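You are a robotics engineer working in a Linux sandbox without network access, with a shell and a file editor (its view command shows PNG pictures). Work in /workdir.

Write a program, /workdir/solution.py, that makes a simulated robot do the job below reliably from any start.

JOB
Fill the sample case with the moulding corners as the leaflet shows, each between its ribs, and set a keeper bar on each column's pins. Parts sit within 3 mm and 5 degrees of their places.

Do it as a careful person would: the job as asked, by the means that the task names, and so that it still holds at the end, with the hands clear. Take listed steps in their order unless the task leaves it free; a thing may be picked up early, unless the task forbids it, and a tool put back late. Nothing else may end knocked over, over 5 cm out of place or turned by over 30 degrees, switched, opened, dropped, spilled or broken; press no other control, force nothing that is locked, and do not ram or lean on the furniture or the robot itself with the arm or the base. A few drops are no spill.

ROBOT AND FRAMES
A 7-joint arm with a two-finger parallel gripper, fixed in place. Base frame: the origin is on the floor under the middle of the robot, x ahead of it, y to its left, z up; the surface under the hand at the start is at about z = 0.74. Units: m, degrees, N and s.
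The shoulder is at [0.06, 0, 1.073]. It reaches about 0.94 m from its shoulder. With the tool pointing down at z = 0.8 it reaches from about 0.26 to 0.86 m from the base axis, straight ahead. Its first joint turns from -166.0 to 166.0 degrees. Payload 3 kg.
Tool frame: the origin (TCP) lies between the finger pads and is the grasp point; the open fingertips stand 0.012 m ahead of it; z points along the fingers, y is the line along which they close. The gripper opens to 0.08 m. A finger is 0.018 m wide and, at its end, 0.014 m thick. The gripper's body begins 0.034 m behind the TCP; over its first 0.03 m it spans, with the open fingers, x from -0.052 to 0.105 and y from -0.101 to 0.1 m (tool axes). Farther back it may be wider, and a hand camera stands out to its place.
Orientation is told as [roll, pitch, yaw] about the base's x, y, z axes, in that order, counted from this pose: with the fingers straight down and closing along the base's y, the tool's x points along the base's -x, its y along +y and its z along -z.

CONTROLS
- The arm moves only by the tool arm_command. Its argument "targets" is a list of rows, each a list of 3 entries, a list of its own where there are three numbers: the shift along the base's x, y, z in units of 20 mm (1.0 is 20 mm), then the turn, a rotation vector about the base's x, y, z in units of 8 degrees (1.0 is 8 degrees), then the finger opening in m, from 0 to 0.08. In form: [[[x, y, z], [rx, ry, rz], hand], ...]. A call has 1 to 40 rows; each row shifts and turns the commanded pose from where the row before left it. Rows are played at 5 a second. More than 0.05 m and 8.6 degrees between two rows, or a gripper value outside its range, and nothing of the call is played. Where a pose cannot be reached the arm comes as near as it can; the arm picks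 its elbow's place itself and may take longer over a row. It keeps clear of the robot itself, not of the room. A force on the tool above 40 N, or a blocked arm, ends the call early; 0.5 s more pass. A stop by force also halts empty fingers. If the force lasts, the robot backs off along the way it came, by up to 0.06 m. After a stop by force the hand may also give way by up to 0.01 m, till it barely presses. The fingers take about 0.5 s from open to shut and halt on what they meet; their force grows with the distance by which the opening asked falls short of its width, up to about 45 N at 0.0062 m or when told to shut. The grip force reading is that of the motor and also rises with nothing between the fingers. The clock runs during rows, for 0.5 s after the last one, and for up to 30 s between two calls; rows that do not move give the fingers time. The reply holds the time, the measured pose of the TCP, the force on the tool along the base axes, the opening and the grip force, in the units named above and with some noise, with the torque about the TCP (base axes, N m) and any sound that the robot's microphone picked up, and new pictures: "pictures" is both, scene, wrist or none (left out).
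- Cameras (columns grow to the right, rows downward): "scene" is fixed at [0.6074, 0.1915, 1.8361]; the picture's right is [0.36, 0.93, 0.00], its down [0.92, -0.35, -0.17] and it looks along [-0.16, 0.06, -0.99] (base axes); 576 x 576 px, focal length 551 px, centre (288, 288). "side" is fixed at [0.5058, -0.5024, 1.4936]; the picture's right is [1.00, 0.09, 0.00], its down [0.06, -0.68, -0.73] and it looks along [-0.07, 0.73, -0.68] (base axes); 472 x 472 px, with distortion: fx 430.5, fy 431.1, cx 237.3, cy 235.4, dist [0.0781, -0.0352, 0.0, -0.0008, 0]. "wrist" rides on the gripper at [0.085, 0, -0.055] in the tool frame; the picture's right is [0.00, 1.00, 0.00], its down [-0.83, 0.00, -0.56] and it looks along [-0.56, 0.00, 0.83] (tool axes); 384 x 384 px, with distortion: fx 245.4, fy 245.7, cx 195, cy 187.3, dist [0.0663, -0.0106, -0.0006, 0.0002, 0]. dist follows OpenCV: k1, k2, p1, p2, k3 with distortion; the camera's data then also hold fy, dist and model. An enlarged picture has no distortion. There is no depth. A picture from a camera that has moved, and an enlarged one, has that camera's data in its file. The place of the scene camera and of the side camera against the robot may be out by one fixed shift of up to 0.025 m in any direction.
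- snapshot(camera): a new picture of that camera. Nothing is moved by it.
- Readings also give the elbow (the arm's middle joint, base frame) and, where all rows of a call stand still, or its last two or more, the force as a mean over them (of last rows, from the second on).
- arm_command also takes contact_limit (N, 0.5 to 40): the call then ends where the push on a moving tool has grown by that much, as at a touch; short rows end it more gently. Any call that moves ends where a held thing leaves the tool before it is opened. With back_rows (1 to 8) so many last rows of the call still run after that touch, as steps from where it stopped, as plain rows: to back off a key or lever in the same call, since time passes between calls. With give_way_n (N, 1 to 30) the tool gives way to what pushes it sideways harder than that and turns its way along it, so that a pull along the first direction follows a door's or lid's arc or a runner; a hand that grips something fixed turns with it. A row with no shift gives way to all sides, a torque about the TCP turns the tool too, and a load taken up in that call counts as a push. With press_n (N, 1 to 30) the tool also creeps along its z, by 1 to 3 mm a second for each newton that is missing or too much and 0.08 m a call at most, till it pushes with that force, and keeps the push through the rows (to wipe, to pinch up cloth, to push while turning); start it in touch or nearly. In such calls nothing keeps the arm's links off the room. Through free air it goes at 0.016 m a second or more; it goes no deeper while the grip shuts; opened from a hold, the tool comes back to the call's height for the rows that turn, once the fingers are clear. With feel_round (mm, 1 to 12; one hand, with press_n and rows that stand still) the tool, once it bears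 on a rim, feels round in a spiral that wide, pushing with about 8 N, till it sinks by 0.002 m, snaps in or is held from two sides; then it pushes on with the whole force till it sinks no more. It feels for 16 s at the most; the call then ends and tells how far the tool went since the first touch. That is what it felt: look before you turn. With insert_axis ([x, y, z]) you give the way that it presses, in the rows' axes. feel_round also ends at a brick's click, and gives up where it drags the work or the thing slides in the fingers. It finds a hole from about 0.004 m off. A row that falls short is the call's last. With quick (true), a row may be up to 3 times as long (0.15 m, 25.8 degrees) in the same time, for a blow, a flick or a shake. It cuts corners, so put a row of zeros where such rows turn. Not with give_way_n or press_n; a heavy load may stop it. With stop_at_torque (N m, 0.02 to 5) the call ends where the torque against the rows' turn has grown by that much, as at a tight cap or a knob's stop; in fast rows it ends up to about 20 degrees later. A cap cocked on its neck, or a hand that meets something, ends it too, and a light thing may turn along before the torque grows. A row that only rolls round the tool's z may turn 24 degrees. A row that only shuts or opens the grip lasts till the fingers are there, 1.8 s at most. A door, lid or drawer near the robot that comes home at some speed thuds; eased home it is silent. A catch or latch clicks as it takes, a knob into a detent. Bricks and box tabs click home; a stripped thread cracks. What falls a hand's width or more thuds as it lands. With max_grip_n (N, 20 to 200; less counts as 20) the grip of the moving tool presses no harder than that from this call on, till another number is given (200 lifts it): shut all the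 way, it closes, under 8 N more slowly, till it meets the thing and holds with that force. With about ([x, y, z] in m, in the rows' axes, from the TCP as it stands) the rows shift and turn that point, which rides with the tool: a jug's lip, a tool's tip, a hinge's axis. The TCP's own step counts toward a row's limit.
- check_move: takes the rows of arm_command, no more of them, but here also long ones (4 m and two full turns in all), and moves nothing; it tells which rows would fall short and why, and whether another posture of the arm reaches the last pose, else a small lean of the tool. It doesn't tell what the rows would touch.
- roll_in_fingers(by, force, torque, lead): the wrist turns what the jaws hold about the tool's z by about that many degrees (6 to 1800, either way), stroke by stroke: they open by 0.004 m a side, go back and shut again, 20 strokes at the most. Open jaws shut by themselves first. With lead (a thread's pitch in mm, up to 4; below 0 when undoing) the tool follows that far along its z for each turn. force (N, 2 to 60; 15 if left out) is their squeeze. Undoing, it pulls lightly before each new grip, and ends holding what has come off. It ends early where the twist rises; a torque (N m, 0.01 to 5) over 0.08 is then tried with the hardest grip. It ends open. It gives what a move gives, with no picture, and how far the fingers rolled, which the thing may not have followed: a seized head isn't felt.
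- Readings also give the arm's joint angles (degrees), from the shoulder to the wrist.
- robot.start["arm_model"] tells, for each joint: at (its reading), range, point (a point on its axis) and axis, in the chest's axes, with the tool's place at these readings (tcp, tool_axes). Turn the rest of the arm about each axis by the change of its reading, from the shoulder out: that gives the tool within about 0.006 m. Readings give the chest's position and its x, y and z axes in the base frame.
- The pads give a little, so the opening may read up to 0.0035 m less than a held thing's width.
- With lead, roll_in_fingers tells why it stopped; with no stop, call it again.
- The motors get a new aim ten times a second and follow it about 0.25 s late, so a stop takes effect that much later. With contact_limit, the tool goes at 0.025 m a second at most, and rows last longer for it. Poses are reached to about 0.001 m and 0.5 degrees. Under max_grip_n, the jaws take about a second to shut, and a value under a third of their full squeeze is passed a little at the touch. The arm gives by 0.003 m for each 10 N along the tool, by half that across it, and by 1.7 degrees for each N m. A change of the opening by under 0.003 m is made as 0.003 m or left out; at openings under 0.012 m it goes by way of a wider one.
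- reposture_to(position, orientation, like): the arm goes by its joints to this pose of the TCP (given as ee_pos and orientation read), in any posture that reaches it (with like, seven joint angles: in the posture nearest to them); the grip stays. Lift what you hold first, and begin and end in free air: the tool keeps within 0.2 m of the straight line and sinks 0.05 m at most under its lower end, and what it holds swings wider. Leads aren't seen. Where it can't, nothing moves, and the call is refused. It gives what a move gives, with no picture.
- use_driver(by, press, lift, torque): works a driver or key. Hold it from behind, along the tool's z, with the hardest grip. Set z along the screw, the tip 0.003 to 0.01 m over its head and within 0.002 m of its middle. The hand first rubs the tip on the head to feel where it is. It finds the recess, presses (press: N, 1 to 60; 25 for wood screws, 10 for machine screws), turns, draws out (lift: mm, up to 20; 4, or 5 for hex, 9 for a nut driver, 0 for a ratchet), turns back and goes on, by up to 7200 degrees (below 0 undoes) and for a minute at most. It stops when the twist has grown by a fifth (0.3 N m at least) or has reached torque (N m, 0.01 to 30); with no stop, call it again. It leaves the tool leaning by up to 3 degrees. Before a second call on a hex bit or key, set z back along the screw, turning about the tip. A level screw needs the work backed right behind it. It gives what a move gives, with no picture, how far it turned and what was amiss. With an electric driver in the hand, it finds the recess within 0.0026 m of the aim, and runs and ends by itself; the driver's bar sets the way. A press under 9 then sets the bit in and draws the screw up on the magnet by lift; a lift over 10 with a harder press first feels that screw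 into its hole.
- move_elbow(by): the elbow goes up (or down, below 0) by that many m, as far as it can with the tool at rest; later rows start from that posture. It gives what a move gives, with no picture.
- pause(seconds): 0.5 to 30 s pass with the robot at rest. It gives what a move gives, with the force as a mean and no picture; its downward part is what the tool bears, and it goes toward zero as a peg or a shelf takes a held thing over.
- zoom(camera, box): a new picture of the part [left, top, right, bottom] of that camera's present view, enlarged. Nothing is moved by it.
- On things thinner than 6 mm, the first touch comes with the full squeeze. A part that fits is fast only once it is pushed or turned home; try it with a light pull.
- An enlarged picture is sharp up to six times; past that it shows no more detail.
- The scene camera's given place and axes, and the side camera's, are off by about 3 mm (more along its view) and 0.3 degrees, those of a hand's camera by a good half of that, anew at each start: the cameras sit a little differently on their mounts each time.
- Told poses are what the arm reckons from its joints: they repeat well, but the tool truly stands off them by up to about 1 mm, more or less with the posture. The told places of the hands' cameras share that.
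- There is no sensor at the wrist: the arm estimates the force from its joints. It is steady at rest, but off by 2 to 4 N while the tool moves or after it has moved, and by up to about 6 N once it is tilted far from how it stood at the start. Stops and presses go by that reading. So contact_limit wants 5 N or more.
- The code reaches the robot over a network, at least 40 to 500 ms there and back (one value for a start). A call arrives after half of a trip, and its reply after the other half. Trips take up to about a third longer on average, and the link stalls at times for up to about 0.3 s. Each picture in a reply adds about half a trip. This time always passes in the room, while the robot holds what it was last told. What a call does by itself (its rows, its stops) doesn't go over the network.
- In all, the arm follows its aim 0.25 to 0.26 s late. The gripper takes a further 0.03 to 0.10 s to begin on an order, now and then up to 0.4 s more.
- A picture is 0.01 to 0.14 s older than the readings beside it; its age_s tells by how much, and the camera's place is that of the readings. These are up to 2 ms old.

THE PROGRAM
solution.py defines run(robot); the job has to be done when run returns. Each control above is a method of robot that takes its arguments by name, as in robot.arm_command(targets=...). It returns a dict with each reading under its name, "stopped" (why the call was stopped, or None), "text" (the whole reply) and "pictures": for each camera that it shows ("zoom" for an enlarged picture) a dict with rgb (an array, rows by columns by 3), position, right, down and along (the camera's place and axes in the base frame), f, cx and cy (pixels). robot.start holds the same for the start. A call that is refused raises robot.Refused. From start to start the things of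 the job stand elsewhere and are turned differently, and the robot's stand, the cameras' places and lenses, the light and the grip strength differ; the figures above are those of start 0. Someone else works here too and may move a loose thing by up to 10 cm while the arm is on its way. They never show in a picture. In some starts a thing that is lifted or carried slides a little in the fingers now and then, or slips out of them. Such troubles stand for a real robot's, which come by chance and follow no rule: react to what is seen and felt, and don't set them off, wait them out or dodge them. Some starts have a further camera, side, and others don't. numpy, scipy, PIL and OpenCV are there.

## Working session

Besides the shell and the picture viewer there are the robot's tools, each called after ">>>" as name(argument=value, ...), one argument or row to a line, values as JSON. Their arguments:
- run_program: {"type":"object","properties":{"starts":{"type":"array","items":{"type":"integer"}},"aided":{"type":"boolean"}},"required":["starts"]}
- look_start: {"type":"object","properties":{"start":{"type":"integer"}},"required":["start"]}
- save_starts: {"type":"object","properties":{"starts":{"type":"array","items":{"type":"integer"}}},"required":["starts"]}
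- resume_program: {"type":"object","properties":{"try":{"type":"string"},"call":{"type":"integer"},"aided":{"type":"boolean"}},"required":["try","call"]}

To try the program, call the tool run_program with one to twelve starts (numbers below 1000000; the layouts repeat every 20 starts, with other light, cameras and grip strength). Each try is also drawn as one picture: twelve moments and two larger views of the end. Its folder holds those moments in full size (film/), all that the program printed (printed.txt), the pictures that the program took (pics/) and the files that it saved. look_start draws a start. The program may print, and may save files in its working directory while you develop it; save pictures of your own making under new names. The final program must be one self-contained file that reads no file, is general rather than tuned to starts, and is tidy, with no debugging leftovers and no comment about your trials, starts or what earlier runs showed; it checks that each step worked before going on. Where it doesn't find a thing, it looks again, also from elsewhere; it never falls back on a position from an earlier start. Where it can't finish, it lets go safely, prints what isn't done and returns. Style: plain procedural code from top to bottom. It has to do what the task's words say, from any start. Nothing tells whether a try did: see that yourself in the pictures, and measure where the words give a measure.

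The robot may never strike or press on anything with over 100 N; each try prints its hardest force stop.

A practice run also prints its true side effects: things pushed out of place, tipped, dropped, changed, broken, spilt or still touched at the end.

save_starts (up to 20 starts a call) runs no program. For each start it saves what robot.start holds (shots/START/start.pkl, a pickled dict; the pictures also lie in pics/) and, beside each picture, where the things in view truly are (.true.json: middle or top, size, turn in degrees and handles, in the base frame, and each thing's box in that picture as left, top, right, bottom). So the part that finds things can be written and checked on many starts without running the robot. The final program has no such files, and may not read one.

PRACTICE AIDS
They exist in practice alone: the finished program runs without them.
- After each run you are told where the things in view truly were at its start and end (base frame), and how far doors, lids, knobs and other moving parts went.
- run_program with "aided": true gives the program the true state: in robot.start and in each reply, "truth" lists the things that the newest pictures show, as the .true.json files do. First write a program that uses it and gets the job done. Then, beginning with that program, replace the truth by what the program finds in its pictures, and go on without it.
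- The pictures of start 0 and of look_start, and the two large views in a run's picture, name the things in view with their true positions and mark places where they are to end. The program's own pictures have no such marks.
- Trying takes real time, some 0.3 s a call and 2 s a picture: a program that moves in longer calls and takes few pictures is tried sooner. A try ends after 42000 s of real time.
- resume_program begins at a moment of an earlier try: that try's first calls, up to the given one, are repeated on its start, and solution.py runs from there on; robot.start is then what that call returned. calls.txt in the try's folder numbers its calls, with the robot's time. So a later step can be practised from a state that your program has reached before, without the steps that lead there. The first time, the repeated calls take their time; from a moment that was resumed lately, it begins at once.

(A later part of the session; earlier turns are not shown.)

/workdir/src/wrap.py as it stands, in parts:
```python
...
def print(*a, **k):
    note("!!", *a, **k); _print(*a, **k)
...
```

```bash
cd /workdir && sed -n 801,1200p solution.py
```

```text
def free_places(job, thing):
    """Poses on the mat, beside the case, where the thing can be set down for a new grip."""
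    crowd = cKDTree(obstacles_for(job, thing)[:, :2])
    yaw, xs = (0, [0]) if thing.kind == "bar" else (135, np.arange(-0.09, 0.14, 0.02))
    places = [job.case @ pose((x, side * y, MAT_Z), yaw) for x, y, side in product(xs, (0.223, 0.275, 0.328), (1, -1))]
    places = [at for at in places if crowd.query(apply(at, SHAPES[thing.kind].points)[:, :2])[0].min() > 0.012]
    return sorted(places, key=lambda at: norm(at[:3, 3] - job.tool[:3, 3]) + 2 * abs(norm(at[:2, 3]) - 0.55))


def choose_grip(job, thing, goals):
    """The best grip, the opening to come down with and the first of the goals that can be served; or None."""
    obstacles, width = obstacles_for(job, thing), WIDTH[thing.kind]
    outline = apply(thing.at, footprint(thing.kind))
    ground = grid((*outline.mean(0)[:2], outline[:, 2].min()), 0.11, 0.11, 0.004).reshape(-1, 3)
    picks = []
    for cost, grip in grips(thing.kind):
        tool = thing.at @ grip
        # The jaws right a thing that lies on a slant, so the hand need not roll all the way with it.
        roll = roll_of(tool)
        for share in (0, 0.5, 1) if abs(roll) > 3 else (0,):
            righted = grip @ pose(roll=share * roll)
            room = finger_room(job, thing.at @ righted, width, np.r_[obstacles, ground])
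            if room > 0.002:
                cost += cramp(job, tool, room - 0.005) + share * abs(roll) / 5
                cost += 4 * sum(np.allclose(righted[:3, 3], other[:3, 3], atol=0.003) for other in thing.failed)
                picks.append((cost, grip, righted, room))
                break
    for goal in goals:
        options = [(cost + cramp(job, goal @ grip, room_there), righted, room) for cost, grip, righted, room in picks
                   if (room_there := finger_room(job, goal @ grip, width, obstacles)) > 0.003]
        if options:
            _, grip, room = min(options, key=lambda option: option[0])
            return grip, width + np.clip(room, 0.004, 0.018), goal
    return None


def strokes(job, thing, shift, obstacles):
    """First and last poses of the shut fingertips that push the thing by this shift, the most central first."""
    frame = pose(middle_of(thing.kind, thing.at), np.degrees(np.arctan2(shift[1], shift[0])))
    x, y, z = apply(inv(frame) @ thing.at, SHAPES[thing.kind].points).T
    for offset in sorted(np.linspace(y.min() - 0.005, y.max() + 0.005, 15), key=abs):
        first, last = x[abs(y - offset) < 0.018].min() - 0.02, x[abs(y - offset) < 0.008].min() - 0.009 + norm(shift)
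        points = apply(frame, [(step, offset, z.min() + 0.005) for step in np.linspace(first, last, 6)])
        for lean, yaw in product((0, -10, -20), (0, 45, -45, 90)):
            hand = pose((0, 0, 0.00012 * abs(lean)), heading(job.case) + yaw, lean) @ TOOL_DOWN @ pose((0, 0, -0.012))
            if all(finger_room(job, pose(point) @ hand, 0, obstacles) > 0.002 for point in points):
                yield pose(points[0]) @ hand, pose(points[-1]) @ hand


def choose_push(job, thing):
    """The stroke that pushes the thing along a short, free way to a place where a grip fits; or None."""
    obstacles, line, at = obstacles_for(job, thing), apply(thing.at, spine(thing.kind)), thing.at
    crowd = cKDTree(obstacles[obstacles[:, 2] > mesh_of(thing)[..., 2].min() + 0.004, :2])

    def gaps(shift):
        return np.minimum(crowd.query(np.linspace(line, line + shift, 16)[1:, :, :2])[0].min(1), 0.03)

    shifts = [apply(pose(yaw=yaw), (length, 0, 0)) for length, yaw in product((0.03, 0.06), range(0, 360, 15))]
    shifts = [shift for shift in shifts if gaps(shift).min() > 0.006
              and abs(apply(inv(job.case), line + shift)[:, 0]).max() < 0.17]  # it has to stay on the mat
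    for shift in sorted(shifts, key=lambda shift: norm(shift) - gaps(shift).mean()):
        stroke = next(strokes(job, thing, shift, obstacles), None)
        thing.at = pose(shift) @ at
        helps = stroke and choose_grip(job, thing, free_places(job, thing))
        thing.at = at
        if helps:
            return stroke
    return None


# ---------------------------------------------------------------- picking and placing

def holding(job):
    return job.opening == 0 and job.width > 0.005


def pick(job, thing, goals):
    """Look at the thing from close by and take it. Returns the goal to bring it to."""
    unwind(job)
    for _ in range(4):
        expected, choice = thing.at, choose_grip(job, thing, goals)
        if not choice:
            raise Setback("the hand finds no room to take it")
        grip, opening, goal = choice
        if not move(job, at_height(job, expected @ grip, TRAVEL), step=0.035, opening=opening):
            thing.failed.append(grip)
            raise Setback("the hand did not get over it")
        views, thing.lost = [look(job)], True
        middle = middle_of(thing.kind, inv(job.case) @ expected)
        candidates = [(thing, expected), *guesses(job, views, [thing], middle, (0.1, 0.1), middle[2:])]
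        identify(job, views, candidates, tumbled=False, least=FAIR_MATCH)
        if thing.lost:
            raise Setback("it is no longer where it was")
        if norm((thing.at @ grip - expected @ grip)[:3, 3]) < 0.004 and angle_between(thing.at, expected) < 4:
            break
    else:
        raise Setback("it is somewhere else at every look")

    tool = thing.at @ grip
    if move(job, raised(tool, 0.014), step=0.005, contact_limit=8):
        move(job, tool, step=0.002, contact_limit=8)
    if norm((job.tool - tool)[:3, 3]) > 0.003:
        thing.failed.append(grip)
        raise Setback("the fingers met something on the way down")
    if norm((job.tool - tool)[:2, 3]) > 0.0006:
        move(job, tool, contact_limit=8)
    job.held = thing
    job.grip = job.planned = grip @ pose(roll=roll_of(grip))
    move(job, opening=0)
    if not -0.003 < job.width - WIDTH[thing.kind] < 0.0015:
        thing.failed.append(grip)
        felt_width = job.width
        move(job, opening=max(opening, job.width + 0.006))
        raise Setback(f"the jaws closed to {1000 * felt_width:.0f} mm")
    thing.at = job.tool @ inv(job.grip)
    return goal


def see_grip(job, thing, view):
    """Measure how the thing sits in the fingers: it may have slid along or down them, or tipped."""
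    changes = [*product(np.linspace(-0.06, 0.06, 21), [0], [0]),
               *product((-0.005, 0, 0.005), (0, 0.005), range(-64, 9, 8))]
    slid = [job.tool @ pose((slide, 0, PAD + sink), pitch=tip) @ pose((0, 0, -PAD)) @ inv(job.planned)
            for slide, sink, tip in changes]
    at, match = follow([view], thing.kind, job.tool @ inv(job.grip), slid, (5, 0.7, 3, 2, 5, 1), pivot=job.tool)
    if match < FAIR_MATCH:
        raise Setback("it cannot be made out in the fingers")
    thing.at, job.grip = at, inv(at) @ job.tool
    if angle_between(job.grip, job.planned) > 12 or norm((job.grip - job.planned)[:3, 3]) > 0.005:
        raise Setback("it has slid too far in the fingers")


def low_way(job, thing, goal, clearance):
    """Tool poses over here and over the goal, between which the hand and its load just clear everything."""
    ends = [at_height(job, tool, 0) for tool in (job.aim, goal)]
    way = [inv(job.case) @ tool for tool in ends + straight_line(job, *ends, 0.01)]
    load = np.r_[apply(inv(job.grip), SHAPES[thing.kind].points[::3]), finger_faces(job.width)[:, 0]]
    swept = np.concatenate([apply(tool, load) for tool in way])
    below = apply(inv(job.case), obstacles_for(job, thing))
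    pairs = cKDTree(below[:, :2]).sparse_distance_matrix(cKDTree(swept[:, :2]), 0.01, output_type="ndarray")
    height = max(np.max(below[pairs["i"], 2] - swept[pairs["j"], 2], initial=0), WALL_TOP - swept[:, 2].min(),
                 PIN_TOP - min(apply(tool, HAND_POINTS)[:, 2].min() for tool in way))
    return [raised(tool, height + clearance) for tool in ends]


def carry(job, thing, *tools, step=0.005, contact_limit=8):
    """Move the hand with the thing through these poses, stopping at a touch. Returns whether it got there."""
    arrived = move(job, *tools, step=step, contact_limit=contact_limit)
    thing.at = job.tool @ inv(job.grip)
    if not holding(job):
        raise Setback("it slipped out of the fingers")
    return arrived


def bring_over(job, thing, goal):
    """Carry the thing over this pose, low so that it cannot fall far, and check the grip. Returns the view."""
    arrived = carry(job, thing, *low_way(job, thing, goal @ job.grip, 0.008), step=0.01, contact_limit=10)
    view = look(job)
    see_grip(job, thing, view)
    if not arrived:
        raise Setback("it met something on the way")
    return view


def steer(job, thing, goal):
    """Ease the held thing down to this pose in short moves, each making up for the last one's error."""
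    for above in [0.002] + [0] * 7:
        carry(job, thing, raised(goal, above) @ job.grip)
        if not above and mismatch(thing.kind, thing.at, goal, axes=2) < 0.0008:
            return


def way_in(job, thing):
    """The pose beside the case by way of which the thing passes over the fewest others to get to its seat."""
    others = np.reshape([apply(other.at, spine(other.kind)) for other in job.things
                         if other is not thing and not other.lost], (-1, 1, 3))

    def exposure(entry):
        stops = [middle_of(thing.kind, at) for at in (thing.at, entry, job.case @ thing.seat)]
        return sum(norm(b - a) * (20 + np.sum(norm(others - np.linspace(a, b, 20), axis=2) < 0.045))
                   for a, b in zip(stops, stops[1:]))

    side = np.clip((inv(job.case) @ thing.at)[1, 3], -0.2, 0.2)
    xs = [0] if thing.kind == "bar" else FIRST_ROW - ROW_PITCH * np.arange(ROWS)
    entries = [job.case @ pose((x, side, 0), heading(thing.seat)) for x in xs]
    return min((entry for entry in entries if reachable(job, entry @ job.grip)), key=exposure, default=thing.at)


def place(job, thing, goal):
    """Lift the held thing, bring it in from the side, line it up by sight, lower it till it bears and let go."""
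    bring_over(job, thing, thing.at)
    if np.allclose(goal, job.case @ thing.seat):
        bring_over(job, thing, way_in(job, thing))
    for _ in range(4):
        view = bring_over(job, thing, goal)
        covered = [mesh_of(thing), *meshes_near(job, job.tool[:3, 3], thing)]
        case, match = fit([view], "case", job.case, (1.5, 1.5, 1, 0.01, 0.01, 0.2), (4, 3, 2, 1.5),
                          pivot=goal, blockers=covered)
        target = case @ inv(job.case) @ goal if match > FAIR_MATCH else goal
        steer(job, thing, at_height(job, target, PIN_TOP + 0.004 if thing.kind == "bar" else RIB_TOP + 0.002))
        carry(job, thing, raised(target, -0.0015) @ job.grip, step=0.001, contact_limit=7)
        if thing.at[2, 3] < target[2, 3] + 0.0035:
            move(job, opening=WIDTH[thing.kind] + 0.006)
            thing.at = target
            return
    raise Setback("it does not go down into its place")


def put_aside(job):
    """Lower whatever is still in the fingers onto a free place, as level as the hand allows, and let go."""
    thing = job.held
    if holding(job):
        obstacles, places = obstacles_for(job, thing), free_places(job, thing)
        for lean, at in product(sorted(range(-70, 71, 10), key=abs), places):
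            tool = at @ job.grip @ pose(pitch=lean)
            if finger_room(job, tool, WIDTH[thing.kind], obstacles) > 0.005:
                move(job, *low_way(job, thing, tool, 0.02), step=0.01, contact_limit=10)
                break
        thing.at = job.tool @ inv(job.grip)
    if holding(job):
        move(job, at_height(job, job.aim, MAT_Z + 0.011), step=0.003, contact_limit=7)
        thing.at = job.tool @ inv(job.grip)
        move(job, opening=job.width + 0.008)
    rise(job)


def seated(job, thing):
    return not thing.lost and mismatch(thing.kind, thing.at, job.case @ thing.seat) < 0.003


def confirm(job, things, views):
    """Measure where these things lie, starting from where they were; those that are not there are lost."""
    for thing in things:
        thing.at, match = follow(views, thing.kind, thing.at, [thing.at, raised(thing.at, 0.005)],
                                 (5, 5, 8, 10, 10, 6), blockers=meshes_near(job, thing.at[:3, 3], thing))
        thing.lost = match < FAIR_MATCH


def transfer(job, thing, goals):
    """Take the thing to the first of these poses that the hand can serve, and see where it comes to lie."""
    try:
        place(job, thing, pick(job, thing, goals))
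        rise(job)
        confirm(job, [thing], [look(job)])
    except Setback as setback:
        print(f"{thing.name}: {setback}")
        put_aside(job)
        thing.lost = True
    if not seated(job, thing):
        search(job, thing)


def push(job, thing, start, end):
    """Lower the shut fingertips beside the thing, push it along and see where it comes to lie."""
    if move(job, at_height(job, start, TRAVEL), opening=0):
        move(job, start, end, step=0.002, contact_limit=8)
    search(job, thing)


def make_room(job, thing):
    """Take a loose neighbour well away from the thing; if none can be taken, push it or a neighbour clear."""
    tree = cKDTree(apply(thing.at, SHAPES[thing.kind].points))

    def gap(other, at):
        return tree.query(apply(at, SHAPES[other.kind].points))[0].min()

    near = [other for other in job.things
            if other is not thing and not other.lost and not seated(job, other) and gap(other, other.at) < 0.025]
    near.sort(key=lambda other: gap(other, other.at))
    for other in near:
        places = [at for at in free_places(job, other) if gap(other, at) > 0.03]
        if choose_grip(job, other, places):
            transfer(job, other, places)
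            break
    else:
        for other in [thing] + near:
            if stroke := choose_push(job, other):
                push(job, other, *stroke)
                break
    search(job, thing)


def install(job, thing):
    """Get one thing onto its seat, if need be by way of a free place, starting over whenever a step fails."""
    for attempt in range(12):
        if attempt % 4 == 3 and not seated(job, thing):  # its neighbours may have been moved
            for other in job.things:
                other.lost = not seated(job, other)
            survey(job, 0)
        if thing.lost:
            search(job, thing)
        if seated(job, thing):
            return
        goals = [job.case @ thing.seat] + free_places(job, thing)
        nearer = [other for other in job.things
                  if other.kind == thing.kind and other.seat[0, 3] < thing.seat[0, 3] and seated(job, other)]
        if nearer:  # a column leaves the fingers room only when it is filled from its far end
            transfer(job, nearer[-1], free_places(job, nearer[-1]))
        elif choose_grip(job, thing, goals):
            transfer(job, thing, goals)
        else:
            make_room(job, thing)
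    if not seated(job, thing):
        raise Unfinished(f"the {thing.name} could not be seated")


def inspect(job, things):
    """Look over the whole case, and more closely where in doubt. Returns whether these things are seated."""
    confirm(job, things, look_at(job, *[((x, y, 0), 0.2, yaw, 10) for x, y, yaw in (
        (-0.08, -0.05, 30), (0.08, -0.06, 0), (0.08, 0.06, 0), (-0.08, 0.05, -30))]))
    for thing in things:
        if not seated(job, thing):
            search(job, thing)
    return all(seated(job, thing) for thing in things)


def install_all(job, things):
    """Seat these things in their order, then look over the case and redo what is not right."""
    for _ in range(3):
        for thing in things:
            install(job, thing)
        if inspect(job, things):
            return
    raise Unfinished("not everything stays in its place")


# ---------------------------------------------------------------- the job

def begin(robot):
    """What the steps share: the robot, the arm's measures, the last reading and what has been found."""
    model = robot.start["arm_model"]
    joints = np.array(model["point"])
    job = SimpleNamespace(robot=robot, opening=OPEN, held=None, grip=None, planned=None,
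                          mount=np.eye(4), balance=1, case=None, things=[],
                          shoulder=robot.start["chest position"] + joints[1],
                          arm_length=norm(joints[3] - joints[1]) + norm(joints[5] - joints[3]),
                          wrist=np.array(model["tool_axes"]) @ (joints[5] - model["tcp"]))
    take_reading(job, robot.start)
    job.aim = job.tool
    return job


def run(robot):
    job = begin(robot)
    home = job.tool
    try:
        calibrate(job, locate_case(job))
        corners = [SimpleNamespace(name=f"{profile} {colour} corner", kind=profile, colour=colour,
                                   seat=slot(column, row), at=None, lost=True, failed=[])
                   for column, (profile, colours) in enumerate(zip(PROFILES, read_leaflet(job)))
                   for row, colour in enumerate(colours)]
        bars = [SimpleNamespace(name=f"keeper bar for the {profile} column", kind="bar", colour="wood",
                                seat=pose((0, (1 - column) * COLUMN_PITCH, POST_TOP)), at=None, lost=True, failed=[])
                for column, profile in enumerate(PROFILES)]
        job.things = corners + bars
        survey(job, 0)
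        install_all(job, corners)
        install_all(job, bars)
        if not inspect(job, corners):
            raise Unfinished("a corner has shifted under its keeper bar")
        move(job, raised(job.tool, 0.05), home)
        print("Done: the 15 corners and the 3 keeper bars are in place.")
    except (Unfinished, robot.Refused) as reason:
        left = [thing.name for thing in job.things if not seated(job, thing)] if job.things else ["everything"]
        print(f"Stopped: {reason}. Not in place: {', '.join(left) or 'nothing'}.")
        if job.held:
            put_aside(job)
```

```bash
cd /workdir && awk 'length>120' solution.py | wc -l; grep -n "DEV\|note(\|truth\|open(" solution.py; python -m pyflakes solution.py 2>&1 | head; cp solution.py solution_v30.py; rm -rf src_v30; cp -r src src_v30; cat summ.py
```

```text
0
python3.13: No module named pyflakes
import sys,re,glob,numpy as np
for d in sorted(glob.glob(f'/workdir/runs/{sys.argv[1]}*')):
    t=open(d+'/dev.txt').read(); f=lambda p:np.array([float(x) for x in re.findall(p,t)] or [np.nan])
    downs=np.array([[float(x) for x in m.split()] for m in re.findall(r' down \[([^\]]*)\]',t)] or [[0,0,0]])
    print(d.split('/')[-1],'leaf',re.findall(r'leaflet (.*)',t),'pick m',f(r' m (-?[0-9.]+) d ').min(),'held',f(r'held m (-?[0-9.]+)').min(),'case',f(r'case m (-?[0-9.]+)').min(),'check',f(r'check .* m (-?[0-9.]+)').min(),'off',f(r' off (-?[0-9.]+)').max(),'steer',f(r'steer (-?[0-9.]+)').max(),'descents',len(downs),'blocked',(downs[:,2]>2.5).sum(),'None' if 'None' in t else '')
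    for l in t.splitlines():
        if (l.startswith('!!') and 'Done' not in l) or 'found' in l or '!!' in l[2:]: print('    ',l[:l.find('!!')+100])
```

>>> run_program(
  starts=[211,212,213,214,215,216,217,218,219,222],
)

```text
start 211: the program ran to its end; ended at 848 s after 376 calls; force stops 0; side effects: none; picture: runs/030_start211/film.png
truly, at the start (base frame, m): flat black corner sample middle [0.231, 0.476, 0.76], turned -45.0 degrees; flat white corner sample middle [0.476, 0.096, 0.76], turned -125.0 degrees; flat gold corner sample middle [0.288, 0.533, 0.76], turned -45.0 degrees; flat red corner sample middle [0.547, 0.161, 0.76], turned -45.0 degrees; flat brown corner sample middle [0.27, 0.663, 0.76], turned -45.0 degrees; keeper bar middle [0.124, 0.636, 0.757], turned -45.0 degrees; round red corner sample middle [0.677, 0.142, 0.76], turned 135.0 degrees; round brown corner sample middle [0.174, 0.418, 0.76], turned -45.0 degrees; round black corner sample middle [0.659, 0.273, 0.76], turned -45.0 degrees; round gold corner sample middle [0.156, 0.549, 0.76], turned -45.0 degrees; round white corner sample middle [0.564, 0.029, 0.76], turned 135.0 degrees; keeper bar middle [0.697, 0.063, 0.757], turned -45.0 degrees; stepped white corner sample middle [0.212, 0.605, 0.76], turned -45.0 degrees; stepped gold corner sample middle [0.619, 0.084, 0.76], turned -45.0 degrees; stepped brown corner sample middle [0.342, 0.587, 0.76], turned -45.0 degrees; stepped black corner sample middle [0.101, 0.494, 0.76], turned 135.0 degrees
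truly, at the end (base frame, m): flat black corner sample middle [0.413, 0.484, 0.77], turned -45.0 degrees; flat white corner sample middle [0.379, 0.45, 0.77], turned -45.0 degrees; flat gold corner sample middle [0.346, 0.416, 0.77], turned -45.0 degrees; flat red corner sample middle [0.312, 0.382, 0.77], turned -46.0 degrees; flat brown corner sample middle [0.277, 0.347, 0.77], turned -45.0 degrees; keeper bar middle [0.345, 0.415, 0.785], turned -45.0 degrees; round red corner sample middle [0.482, 0.412, 0.77], turned -45.0 degrees; round brown corner sample middle [0.448, 0.378, 0.77], turned -45.0 degrees; round black corner sample middle [0.415, 0.344, 0.77], turned -45.0 degrees; round gold corner sample middle [0.381, 0.31, 0.77], turned -45.0 degrees; round white corner sample middle [0.348, 0.276, 0.77], turned -45.0 degrees; keeper bar middle [0.415, 0.344, 0.785], turned -45.0 degrees; stepped white corner sample middle [0.552, 0.341, 0.77], turned -45.0 degrees; stepped gold corner sample middle [0.519, 0.306, 0.77], turned -45.0 degrees; stepped brown corner sample middle [0.484, 0.272, 0.77], turned -45.0 degrees; stepped black corner sample middle [0.45, 0.239, 0.77], turned -45.0 degrees
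Done: the 15 corners and the 3 keeper bars are in place.

start 212: the program ran to its end; ended at 996 s after 406 calls; force stops 0; side effects: none; picture: runs/030_start212/film.png
truly, at the start (base frame, m): flat black corner sample middle [0.231, 0.405, 0.76], turned -45.0 degrees; flat white corner sample middle [0.489, 0.032, 0.76], turned 135.0 degrees; flat gold corner sample middle [0.288, 0.462, 0.76], turned -45.0 degrees; flat red corner sample middle [0.547, 0.09, 0.76], turned -45.0 degrees; flat brown corner sample middle [0.27, 0.593, 0.76], turned -45.0 degrees; keeper bar middle [0.124, 0.565, 0.757], turned -45.0 degrees; round red corner sample middle [0.677, 0.072, 0.76], turned 135.0 degrees; round brown corner sample middle [0.174, 0.348, 0.76], turned -45.0 degrees; round black corner sample middle [0.69, 0.187, 0.76], turned -56.0 degrees; round gold corner sample middle [0.156, 0.479, 0.76], turned -45.0 degrees; round white corner sample middle [0.564, -0.042, 0.76], turned 135.0 degrees; keeper bar middle [0.697, -0.008, 0.757], turned -45.0 degrees; stepped white corner sample middle [0.212, 0.534, 0.76], turned -45.0 degrees; stepped gold corner sample middle [0.619, 0.014, 0.76], turned -45.0 degrees; stepped brown corner sample middle [0.342, 0.516, 0.76], turned -45.0 degrees; stepped black corner sample middle [0.101, 0.423, 0.76], turned 135.0 degrees
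truly, at the end (base frame, m): flat black corner sample middle [0.413, 0.413, 0.77], turned -45.0 degrees; flat white corner sample middle [0.379, 0.379, 0.77], turned -45.0 degrees; flat gold corner sample middle [0.345, 0.345, 0.77], turned -45.0 degrees; flat red corner sample middle [0.31, 0.311, 0.77], turned -45.0 degrees; flat brown corner sample middle [0.277, 0.277, 0.77], turned -45.0 degrees; keeper bar middle [0.345, 0.345, 0.785], turned -45.0 degrees; round red corner sample middle [0.483, 0.341, 0.77], turned -45.0 degrees; round brown corner sample middle [0.448, 0.307, 0.77], turned -45.0 degrees; round black corner sample middle [0.415, 0.273, 0.77], turned -45.0 degrees; round gold corner sample middle [0.382, 0.24, 0.77], turned -45.0 degrees; round white corner sample middle [0.346, 0.205, 0.77], turned -45.0 degrees; keeper bar middle [0.415, 0.273, 0.785], turned -45.0 degrees; stepped white corner sample middle [0.553, 0.27, 0.77], turned -45.0 degrees; stepped gold corner sample middle [0.519, 0.236, 0.77], turned -45.0 degrees; stepped brown corner sample middle [0.485, 0.202, 0.77], turned -45.0 degrees; stepped black corner sample middle [0.451, 0.168, 0.77], turned -45.0 degrees
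stepped black corner: it has slid too far in the fingers
Done: the 15 corners and the 3 keeper bars are in place.

start 213: the program ran to its end; ended at 894 s after 380 calls; force stops 1, the hardest at 40 N; side effects: none; picture: runs/030_start213/film.png
truly, at the start (base frame, m): flat black corner sample middle [0.4, 0.223, 0.76], turned -90.0 degrees; flat white corner sample middle [0.318, -0.223, 0.76], turned 90.0 degrees; flat gold corner sample middle [0.48, 0.223, 0.76], turned -90.0 degrees; flat red corner sample middle [0.4, -0.223, 0.76], turned -90.0 degrees; flat brown corner sample middle [0.56, 0.328, 0.76], turned -90.0 degrees; keeper bar middle [0.437, 0.412, 0.757], turned -90.0 degrees; round red corner sample middle [0.479, -0.328, 0.76], turned 90.0 degrees; round brown corner sample middle [0.319, 0.223, 0.76], turned -90.0 degrees; round black corner sample middle [0.559, -0.223, 0.76], turned -90.0 degrees; round gold corner sample middle [0.399, 0.328, 0.76], turned -90.0 degrees; round white corner sample middle [0.319, -0.328, 0.76], turned 90.0 degrees; keeper bar middle [0.437, -0.398, 0.757], turned -90.0 degrees; stepped white corner sample middle [0.477, 0.328, 0.76], turned -90.0 degrees; stepped gold corner sample middle [0.397, -0.328, 0.76], turned -90.0 degrees; stepped brown corner sample middle [0.557, 0.223, 0.76], turned -90.0 degrees; stepped black corner sample middle [0.321, 0.328, 0.76], turned 90.0 degrees
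truly, at the end (base frame, m): flat black corner sample middle [0.534, 0.1, 0.77], turned -90.0 degrees; flat white corner sample middle [0.485, 0.1, 0.77], turned -90.0 degrees; flat gold corner sample middle [0.438, 0.099, 0.77], turned -90.0 degrees; flat red corner sample middle [0.39, 0.1, 0.77], turned -90.0 degrees; flat brown corner sample middle [0.342, 0.1, 0.77], turned -90.0 degrees; keeper bar middle [0.437, 0.1, 0.785], turned -90.0 degrees; round red corner sample middle [0.533, 0.0, 0.77], turned -90.0 degrees; round brown corner sample middle [0.484, 0.0, 0.77], turned -90.0 degrees; round black corner sample middle [0.437, 0.0, 0.77], turned -90.0 degrees; round gold corner sample middle [0.388, -0.001, 0.77], turned -90.0 degrees; round white corner sample middle [0.34, 0.0, 0.77], turned -90.0 degrees; keeper bar middle [0.437, 0.0, 0.785], turned -90.0 degrees; stepped white corner sample middle [0.532, -0.1, 0.77], turned -90.0 degrees; stepped gold corner sample middle [0.483, -0.1, 0.77], turned -90.0 degrees; stepped brown corner sample middle [0.435, -0.1, 0.77], turned -90.0 degrees; stepped black corner sample middle [0.387, -0.1, 0.77], turned -90.0 degrees
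Done: the 15 corners and the 3 keeper bars are in place.

start 214: the program ran to its end; ended at 926 s after 403 calls; force stops 0; side effects: none; picture: runs/030_start214/film.png
truly, at the start (base frame, m): flat black corner sample middle [0.6, 0.173, 0.76], turned -90.0 degrees; flat white corner sample middle [0.509, -0.268, 0.76], turned 164.0 degrees; flat gold corner sample middle [0.68, 0.173, 0.76], turned -90.0 degrees; flat red corner sample middle [0.6, -0.273, 0.76], turned -90.0 degrees; flat brown corner sample middle [0.76, 0.278, 0.76], turned -90.0 degrees; keeper bar middle [0.637, 0.362, 0.757], turned -90.0 degrees; round red corner sample middle [0.689, -0.376, 0.76], turned 3.0 degrees; round brown corner sample middle [0.519, 0.173, 0.76], turned -90.0 degrees; round black corner sample middle [0.759, -0.273, 0.76], turned -90.0 degrees; round gold corner sample middle [0.599, 0.278, 0.76], turned -90.0 degrees; round white corner sample middle [0.519, -0.378, 0.76], turned 90.0 degrees; keeper bar middle [0.637, -0.448, 0.757], turned -90.0 degrees; stepped white corner sample middle [0.677, 0.278, 0.76], turned -90.0 degrees; stepped gold corner sample middle [0.597, -0.378, 0.76], turned -90.0 degrees; stepped brown corner sample middle [0.757, 0.173, 0.76], turned -90.0 degrees; stepped black corner sample middle [0.521, 0.278, 0.76], turned 90.0 degrees
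truly, at the end (base frame, m): flat black corner sample middle [0.735, 0.05, 0.77], turned -90.0 degrees; flat white corner sample middle [0.685, 0.05, 0.77], turned -90.0 degrees; flat gold corner sample middle [0.638, 0.05, 0.77], turned -90.0 degrees; flat red corner sample middle [0.589, 0.05, 0.77], turned -90.0 degrees; flat brown corner sample middle [0.541, 0.05, 0.77], turned -91.0 degrees; keeper bar middle [0.636, 0.049, 0.785], turned -90.0 degrees; round red corner sample middle [0.733, -0.05, 0.77], turned -90.0 degrees; round brown corner sample middle [0.684, -0.049, 0.77], turned -90.0 degrees; round black corner sample middle [0.637, -0.05, 0.77], turned -90.0 degrees; round gold corner sample middle [0.588, -0.05, 0.77], turned -90.0 degrees; round white corner sample middle [0.54, -0.05, 0.77], turned -90.0 degrees; keeper bar middle [0.637, -0.05, 0.785], turned -90.0 degrees; stepped white corner sample middle [0.731, -0.151, 0.77], turned -90.0 degrees; stepped gold corner sample middle [0.683, -0.15, 0.77], turned -90.0 degrees; stepped brown corner sample middle [0.635, -0.149, 0.77], turned -90.0 degrees; stepped black corner sample middle [0.587, -0.151, 0.77], turned -90.0 degrees
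stepped black corner: it slipped out of the fingers
keeper bar for the flat column: it slipped out of the fingers
Done: the 15 corners and the 3 keeper bars are in place.

start 215: the program ran to its end; ended at 1062 s after 461 calls; force stops 0; side effects: none; picture: runs/030_start215/film.png
truly, at the start (base frame, m): flat black corner sample middle [0.196, 0.511, 0.76], turned -45.0 degrees; flat white corner sample middle [0.453, 0.138, 0.76], turned 135.0 degrees; flat gold corner sample middle [0.253, 0.568, 0.76], turned -45.0 degrees; flat red corner sample middle [0.511, 0.196, 0.76], turned -45.0 degrees; flat brown corner sample middle [0.235, 0.699, 0.76], turned -45.0 degrees; keeper bar middle [0.088, 0.671, 0.757], turned -45.0 degrees; round red corner sample middle [0.642, 0.178, 0.76], turned 135.0 degrees; round brown corner sample middle [0.138, 0.454, 0.76], turned -45.0 degrees; round black corner sample middle [0.623, 0.308, 0.76], turned -45.0 degrees; round gold corner sample middle [0.121, 0.585, 0.76], turned -45.0 degrees; round white corner sample middle [0.528, 0.065, 0.76], turned 135.0 degrees; keeper bar middle [0.661, 0.098, 0.757], turned -45.0 degrees; stepped white corner sample middle [0.176, 0.64, 0.76], turned -45.0 degrees; stepped gold corner sample middle [0.584, 0.12, 0.76], turned -45.0 degrees; stepped brown corner sample middle [0.307, 0.622, 0.76], turned -45.0 degrees; stepped black corner sample middle [0.066, 0.529, 0.76], turned 135.0 degrees
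truly, at the end (base frame, m): flat black corner sample middle [0.378, 0.519, 0.77], turned -46.0 degrees; flat white corner sample middle [0.344, 0.485, 0.77], turned -45.0 degrees; flat gold corner sample middle [0.31, 0.451, 0.77], turned -46.0 degrees; flat red corner sample middle [0.276, 0.417, 0.77], turned -46.0 degrees; flat brown corner sample middle [0.242, 0.383, 0.77], turned -45.0 degrees; keeper bar middle [0.381, 0.379, 0.785], turned -45.0 degrees; round red corner sample middle [0.448, 0.447, 0.77], turned -45.0 degrees; round brown corner sample middle [0.414, 0.414, 0.77], turned -45.0 degrees; round black corner sample middle [0.38, 0.38, 0.77], turned -45.0 degrees; round gold corner sample middle [0.346, 0.345, 0.77], turned -45.0 degrees; round white corner sample middle [0.311, 0.311, 0.77], turned -45.0 degrees; keeper bar middle [0.309, 0.449, 0.785], turned -45.0 degrees; stepped white corner sample middle [0.517, 0.375, 0.77], turned -46.0 degrees; stepped gold corner sample middle [0.484, 0.341, 0.77], turned -45.0 degrees; stepped brown corner sample middle [0.45, 0.308, 0.77], turned -45.0 degrees; stepped black corner sample middle [0.416, 0.273, 0.77], turned -45.0 degrees
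round gold corner: the jaws closed to 0 mm
stepped white corner: it slipped out of the fingers
stepped brown corner: it slipped out of the fingers
keeper bar for the round column: it cannot be made out in the fingers
Done: the 15 corners and the 3 keeper bars are in place.

start 216: the program ran to its end; ended at 920 s after 389 calls; force stops 0; side effects: none; picture: runs/030_start216/film.png
truly, at the start (base frame, m): flat black corner sample middle [0.55, 0.173, 0.76], turned -90.0 degrees; flat white corner sample middle [0.468, -0.273, 0.76], turned 90.0 degrees; flat gold corner sample middle [0.63, 0.173, 0.76], turned -90.0 degrees; flat red corner sample middle [0.55, -0.273, 0.76], turned -90.0 degrees; flat brown corner sample middle [0.71, 0.278, 0.76], turned -90.0 degrees; keeper bar middle [0.587, 0.362, 0.757], turned -90.0 degrees; round red corner sample middle [0.629, -0.378, 0.76], turned 90.0 degrees; round brown corner sample middle [0.469, 0.173, 0.76], turned -90.0 degrees; round black corner sample middle [0.709, -0.273, 0.76], turned -90.0 degrees; round gold corner sample middle [0.549, 0.278, 0.76], turned -90.0 degrees; round white corner sample middle [0.469, -0.378, 0.76], turned 90.0 degrees; keeper bar middle [0.587, -0.448, 0.757], turned -90.0 degrees; stepped white corner sample middle [0.627, 0.278, 0.76], turned -90.0 degrees; stepped gold corner sample middle [0.547, -0.378, 0.76], turned -90.0 degrees; stepped brown corner sample middle [0.707, 0.173, 0.76], turned -90.0 degrees; stepped black corner sample middle [0.471, 0.278, 0.76], turned 90.0 degrees
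truly, at the end (base frame, m): flat black corner sample middle [0.684, 0.05, 0.77], turned -90.0 degrees; flat white corner sample middle [0.636, 0.05, 0.77], turned -90.0 degrees; flat gold corner sample middle [0.588, 0.05, 0.77], turned -91.0 degrees; flat red corner sample middle [0.541, 0.05, 0.77], turned -90.0 degrees; flat brown corner sample middle [0.492, 0.05, 0.77], turned -91.0 degrees; keeper bar middle [0.587, -0.051, 0.785], turned -90.0 degrees; round red corner sample middle [0.682, -0.05, 0.77], turned -90.0 degrees; round brown corner sample middle [0.635, -0.049, 0.77], turned -90.0 degrees; round black corner sample middle [0.587, -0.05, 0.77], turned -90.0 degrees; round gold corner sample middle [0.539, -0.05, 0.77], turned -90.0 degrees; round white corner sample middle [0.491, -0.05, 0.77], turned -90.0 degrees; keeper bar middle [0.588, 0.05, 0.785], turned -90.0 degrees; stepped white corner sample middle [0.681, -0.15, 0.77], turned -90.0 degrees; stepped gold corner sample middle [0.634, -0.15, 0.77], turned -90.0 degrees; stepped brown corner sample middle [0.585, -0.151, 0.77], turned -90.0 degrees; stepped black corner sample middle [0.536, -0.15, 0.77], turned -90.0 degrees
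stepped black corner: it slipped out of the fingers
Done: the 15 corners and the 3 keeper bars are in place.

start 217: the program ran to its end; ended at 1056 s after 436 calls; force stops 0; side effects: none; picture: runs/030_start217/film.png
truly, at the start (base frame, m): flat black corner sample middle [0.6, 0.173, 0.76], turned -90.0 degrees; flat white corner sample middle [0.518, -0.273, 0.76], turned 90.0 degrees; flat gold corner sample middle [0.68, 0.173, 0.76], turned -90.0 degrees; flat red corner sample middle [0.6, -0.273, 0.76], turned -90.0 degrees; flat brown corner sample middle [0.76, 0.278, 0.76], turned -90.0 degrees; keeper bar middle [0.637, 0.362, 0.757], turned -90.0 degrees; round red corner sample middle [0.679, -0.378, 0.76], turned 90.0 degrees; round brown corner sample middle [0.519, 0.173, 0.76], turned -90.0 degrees; round black corner sample middle [0.759, -0.273, 0.76], turned -90.0 degrees; round gold corner sample middle [0.599, 0.278, 0.76], turned -90.0 degrees; round white corner sample middle [0.519, -0.378, 0.76], turned 90.0 degrees; keeper bar middle [0.637, -0.448, 0.757], turned -90.0 degrees; stepped white corner sample middle [0.677, 0.278, 0.76], turned -90.0 degrees; stepped gold corner sample middle [0.597, -0.378, 0.76], turned -90.0 degrees; stepped brown corner sample middle [0.757, 0.173, 0.76], turned -90.0 degrees; stepped black corner sample middle [0.521, 0.278, 0.76], turned 90.0 degrees
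truly, at the end (base frame, m): flat black corner sample middle [0.735, 0.05, 0.77], turned -90.0 degrees; flat white corner sample middle [0.686, 0.05, 0.77], turned -90.0 degrees; flat gold corner sample middle [0.639, 0.05, 0.77], turned -90.0 degrees; flat red corner sample middle [0.59, 0.05, 0.77], turned -90.0 degrees; flat brown corner sample middle [0.541, 0.05, 0.77], turned -90.0 degrees; keeper bar middle [0.637, 0.05, 0.785], turned -90.0 degrees; round red corner sample middle [0.733, -0.05, 0.77], turned -90.0 degrees; round brown corner sample middle [0.685, -0.05, 0.77], turned -90.0 degrees; round black corner sample middle [0.637, -0.05, 0.77], turned -90.0 degrees; round gold corner sample middle [0.589, -0.05, 0.77], turned -90.0 degrees; round white corner sample middle [0.541, -0.05, 0.77], turned -90.0 degrees; keeper bar middle [0.636, -0.05, 0.785], turned -90.0 degrees; stepped white corner sample middle [0.732, -0.15, 0.77], turned -90.0 degrees; stepped gold corner sample middle [0.683, -0.149, 0.77], turned -90.0 degrees; stepped brown corner sample middle [0.635, -0.15, 0.77], turned -90.0 degrees; stepped black corner sample middle [0.588, -0.15, 0.77], turned -89.0 degrees
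round white corner: it slipped out of the fingers
stepped white corner: it slipped out of the fingers
stepped black corner: it slipped out of the fingers
Done: the 15 corners and the 3 keeper bars are in place.

start 218: the program ran to its end; ended at 993 s after 432 calls; force stops 0; side effects: none; picture: runs/030_start218/film.png
truly, at the start (base frame, m): flat black corner sample middle [0.55, 0.173, 0.76], turned -90.0 degrees; flat white corner sample middle [0.468, -0.273, 0.76], turned 90.0 degrees; flat gold corner sample middle [0.63, 0.173, 0.76], turned -90.0 degrees; flat red corner sample middle [0.55, -0.273, 0.76], turned -90.0 degrees; flat brown corner sample middle [0.71, 0.278, 0.76], turned -90.0 degrees; keeper bar middle [0.587, 0.362, 0.757], turned -90.0 degrees; round red corner sample middle [0.629, -0.378, 0.76], turned 90.0 degrees; round brown corner sample middle [0.469, 0.173, 0.76], turned -90.0 degrees; round black corner sample middle [0.709, -0.273, 0.76], turned -90.0 degrees; round gold corner sample middle [0.549, 0.278, 0.76], turned -90.0 degrees; round white corner sample middle [0.469, -0.378, 0.76], turned 90.0 degrees; keeper bar middle [0.587, -0.448, 0.757], turned -90.0 degrees; stepped white corner sample middle [0.627, 0.278, 0.76], turned -90.0 degrees; stepped gold corner sample middle [0.547, -0.378, 0.76], turned -90.0 degrees; stepped brown corner sample middle [0.707, 0.173, 0.76], turned -90.0 degrees; stepped black corner sample middle [0.471, 0.278, 0.76], turned 90.0 degrees
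truly, at the end (base frame, m): flat black corner sample middle [0.684, 0.05, 0.77], turned -90.0 degrees; flat white corner sample middle [0.636, 0.05, 0.77], turned -90.0 degrees; flat gold corner sample middle [0.588, 0.05, 0.77], turned -90.0 degrees; flat red corner sample middle [0.539, 0.05, 0.77], turned -90.0 degrees; flat brown corner sample middle [0.492, 0.05, 0.77], turned -91.0 degrees; keeper bar middle [0.587, 0.05, 0.785], turned -90.0 degrees; round red corner sample middle [0.683, -0.049, 0.77], turned -90.0 degrees; round brown corner sample middle [0.635, -0.05, 0.77], turned -90.0 degrees; round black corner sample middle [0.586, -0.05, 0.77], turned -90.0 degrees; round gold corner sample middle [0.538, -0.05, 0.77], turned -90.0 degrees; round white corner sample middle [0.49, -0.05, 0.77], turned -90.0 degrees; keeper bar middle [0.588, -0.05, 0.785], turned -90.0 degrees; stepped white corner sample middle [0.681, -0.149, 0.77], turned -90.0 degrees; stepped gold corner sample middle [0.633, -0.15, 0.77], turned -90.0 degrees; stepped brown corner sample middle [0.585, -0.15, 0.77], turned -90.0 degrees; stepped black corner sample middle [0.537, -0.149, 0.77], turned -90.0 degrees
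round gold corner: it slipped out of the fingers
stepped gold corner: the jaws closed to 0 mm
stepped gold corner: it slipped out of the fingers
stepped brown corner: it slipped out of the fingers
Done: the 15 corners and the 3 keeper bars are in place.

start 219: the program ran to its end; ended at 847 s after 380 calls; force stops 0; side effects: none; picture: runs/030_start219/film.png
truly, at the start (base frame, m): flat black corner sample middle [0.6, 0.173, 0.76], turned -90.0 degrees; flat white corner sample middle [0.518, -0.273, 0.76], turned 90.0 degrees; flat gold corner sample middle [0.68, 0.173, 0.76], turned -90.0 degrees; flat red corner sample middle [0.6, -0.273, 0.76], turned -90.0 degrees; flat brown corner sample middle [0.76, 0.278, 0.76], turned -90.0 degrees; keeper bar middle [0.637, 0.362, 0.757], turned -90.0 degrees; round red corner sample middle [0.679, -0.378, 0.76], turned 90.0 degrees; round brown corner sample middle [0.519, 0.173, 0.76], turned -90.0 degrees; round black corner sample middle [0.759, -0.273, 0.76], turned -90.0 degrees; round gold corner sample middle [0.599, 0.278, 0.76], turned -90.0 degrees; round white corner sample middle [0.519, -0.378, 0.76], turned 90.0 degrees; keeper bar middle [0.637, -0.448, 0.757], turned -90.0 degrees; stepped white corner sample middle [0.677, 0.278, 0.76], turned -90.0 degrees; stepped gold corner sample middle [0.597, -0.378, 0.76], turned -90.0 degrees; stepped brown corner sample middle [0.757, 0.173, 0.76], turned -90.0 degrees; stepped black corner sample middle [0.521, 0.278, 0.76], turned 90.0 degrees
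truly, at the end (base frame, m): flat black corner sample middle [0.734, 0.05, 0.77], turned -90.0 degrees; flat white corner sample middle [0.686, 0.05, 0.77], turned -90.0 degrees; flat gold corner sample middle [0.637, 0.05, 0.77], turned -90.0 degrees; flat red corner sample middle [0.591, 0.05, 0.77], turned -90.0 degrees; flat brown corner sample middle [0.541, 0.05, 0.77], turned -90.0 degrees; keeper bar middle [0.637, 0.05, 0.785], turned -90.0 degrees; round red corner sample middle [0.732, -0.05, 0.77], turned -90.0 degrees; round brown corner sample middle [0.685, -0.05, 0.77], turned -90.0 degrees; round black corner sample middle [0.637, -0.049, 0.77], turned -90.0 degrees; round gold corner sample middle [0.589, -0.049, 0.77], turned -91.0 degrees; round white corner sample middle [0.541, -0.049, 0.77], turned -89.0 degrees; keeper bar middle [0.637, -0.05, 0.785], turned -90.0 degrees; stepped white corner sample middle [0.732, -0.15, 0.77], turned -90.0 degrees; stepped gold corner sample middle [0.684, -0.15, 0.77], turned -90.0 degrees; stepped brown corner sample middle [0.636, -0.15, 0.77], turned -90.0 degrees; stepped black corner sample middle [0.588, -0.15, 0.77], turned -90.0 degrees
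Done: the 15 corners and the 3 keeper bars are in place.

start 222: the program ran to its end; ended at 897 s after 377 calls; force stops 0; side effects: none; picture: runs/030_start222/film.png
truly, at the start (base frame, m): flat black corner sample middle [0.161, 0.476, 0.76], turned -45.0 degrees; flat white corner sample middle [0.418, 0.102, 0.76], turned 135.0 degrees; flat gold corner sample middle [0.217, 0.533, 0.76], turned -45.0 degrees; flat red corner sample middle [0.476, 0.161, 0.76], turned -45.0 degrees; flat brown corner sample middle [0.2, 0.663, 0.76], turned -45.0 degrees; keeper bar middle [0.053, 0.636, 0.757], turned -45.0 degrees; round red corner sample middle [0.606, 0.142, 0.76], turned 135.0 degrees; round brown corner sample middle [0.103, 0.418, 0.76], turned -45.0 degrees; round black corner sample middle [0.588, 0.273, 0.76], turned -45.0 degrees; round gold corner sample middle [0.085, 0.549, 0.76], turned -45.0 degrees; round white corner sample middle [0.493, 0.029, 0.76], turned 135.0 degrees; keeper bar middle [0.626, 0.063, 0.757], turned -45.0 degrees; stepped white corner sample middle [0.141, 0.605, 0.76], turned -45.0 degrees; stepped gold corner sample middle [0.548, 0.084, 0.76], turned -45.0 degrees; stepped brown corner sample middle [0.272, 0.587, 0.76], turned -45.0 degrees; stepped black corner sample middle [0.03, 0.494, 0.76], turned 135.0 degrees
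truly, at the end (base frame, m): flat black corner sample middle [0.342, 0.483, 0.77], turned -45.0 degrees; flat white corner sample middle [0.308, 0.448, 0.77], turned -46.0 degrees; flat gold corner sample middle [0.274, 0.416, 0.77], turned -45.0 degrees; flat red corner sample middle [0.241, 0.381, 0.77], turned -45.0 degrees; flat brown corner sample middle [0.206, 0.347, 0.77], turned -46.0 degrees; keeper bar middle [0.274, 0.414, 0.785], turned -45.0 degrees; round red corner sample middle [0.412, 0.412, 0.77], turned -45.0 degrees; round brown corner sample middle [0.378, 0.377, 0.77], turned -45.0 degrees; round black corner sample middle [0.344, 0.344, 0.77], turned -45.0 degrees; round gold corner sample middle [0.31, 0.309, 0.77], turned -45.0 degrees; round white corner sample middle [0.276, 0.275, 0.77], turned -45.0 degrees; keeper bar middle [0.344, 0.344, 0.785], turned -45.0 degrees; stepped white corner sample middle [0.482, 0.341, 0.77], turned -45.0 degrees; stepped gold corner sample middle [0.448, 0.306, 0.77], turned -45.0 degrees; stepped brown corner sample middle [0.414, 0.272, 0.77], turned -45.0 degrees; stepped black corner sample middle [0.379, 0.237, 0.77], turned -45.0 degrees
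Done: the 15 corners and the 3 keeper bars are in place.
```

```bash
cd /workdir && ls runs/030_start213 runs/030_start213/film; head -5 runs/030_start213/calls.txt; grep -n -i "force\b\|stop\|block" runs/030_start213/calls.txt | cut -c1-250 | head -40; python -c "
from PIL import Image; print(Image.open('runs/030_start213/film.png').size)"
```

```text
runs/030_start213:
calls.txt
film
film.png
pics
printed.txt
solution.py

runs/030_start213/film:
00_0s.png
01_28s.png
02_78s.png
03_110s.png
04_153s.png
05_191s.png
06_287s.png
07_361s.png
08_456s.png
09_566s.png
10_792s.png
11_894s.png
1 3.1 s arm_command
2 3.3 s snapshot
3 6.5 s arm_command
4 6.8 s snapshot
5 9.5 s arm_command
(1280, 1000)
```

View /workdir/runs/030_start213/film.png

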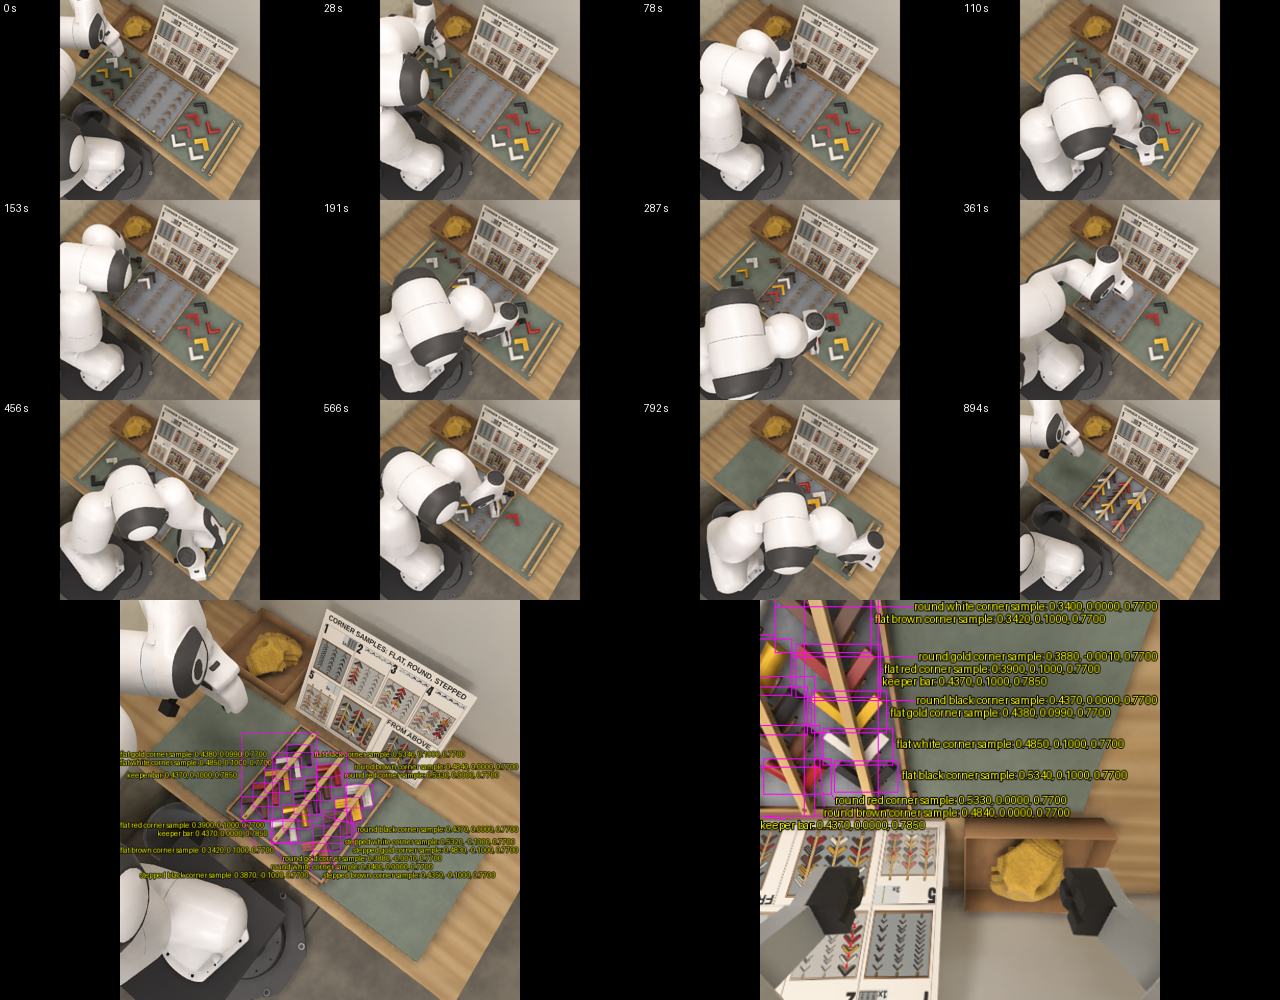

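```bash
cd /workdir && ls runs/030_start213/pics | tail -10; cat > endviews.py <<'E'
import sys,glob
from PIL import Image, ImageDraw
ds=sorted(glob.glob(f'runs/{sys.argv[1]}_*'))
for name,k in (('a',-4),('b',-3)):
    W=Image.new('RGB',(384*4,384*((len(ds)+3)//4)))
    for i,d in enumerate(ds):
        p=sorted(glob.glob(d+'/pics/*wrist.png'))[k]
        im=Image.open(p).convert('RGB'); ImageDraw.Draw(im).text((4,4),d[-8:]+' '+p[-14:],fill='cyan')
        W.paste(im,(384*(i%4),384*(i//4)))
    W.save(f'v/{name}.png')
E
python endviews.py 030
```

```text
418_wrist.json
418_wrist.png
421_wrist.json
421_wrist.png
423_wrist.json
423_wrist.png
425_wrist.json
425_wrist.png
427_wrist.json
427_wrist.png
```

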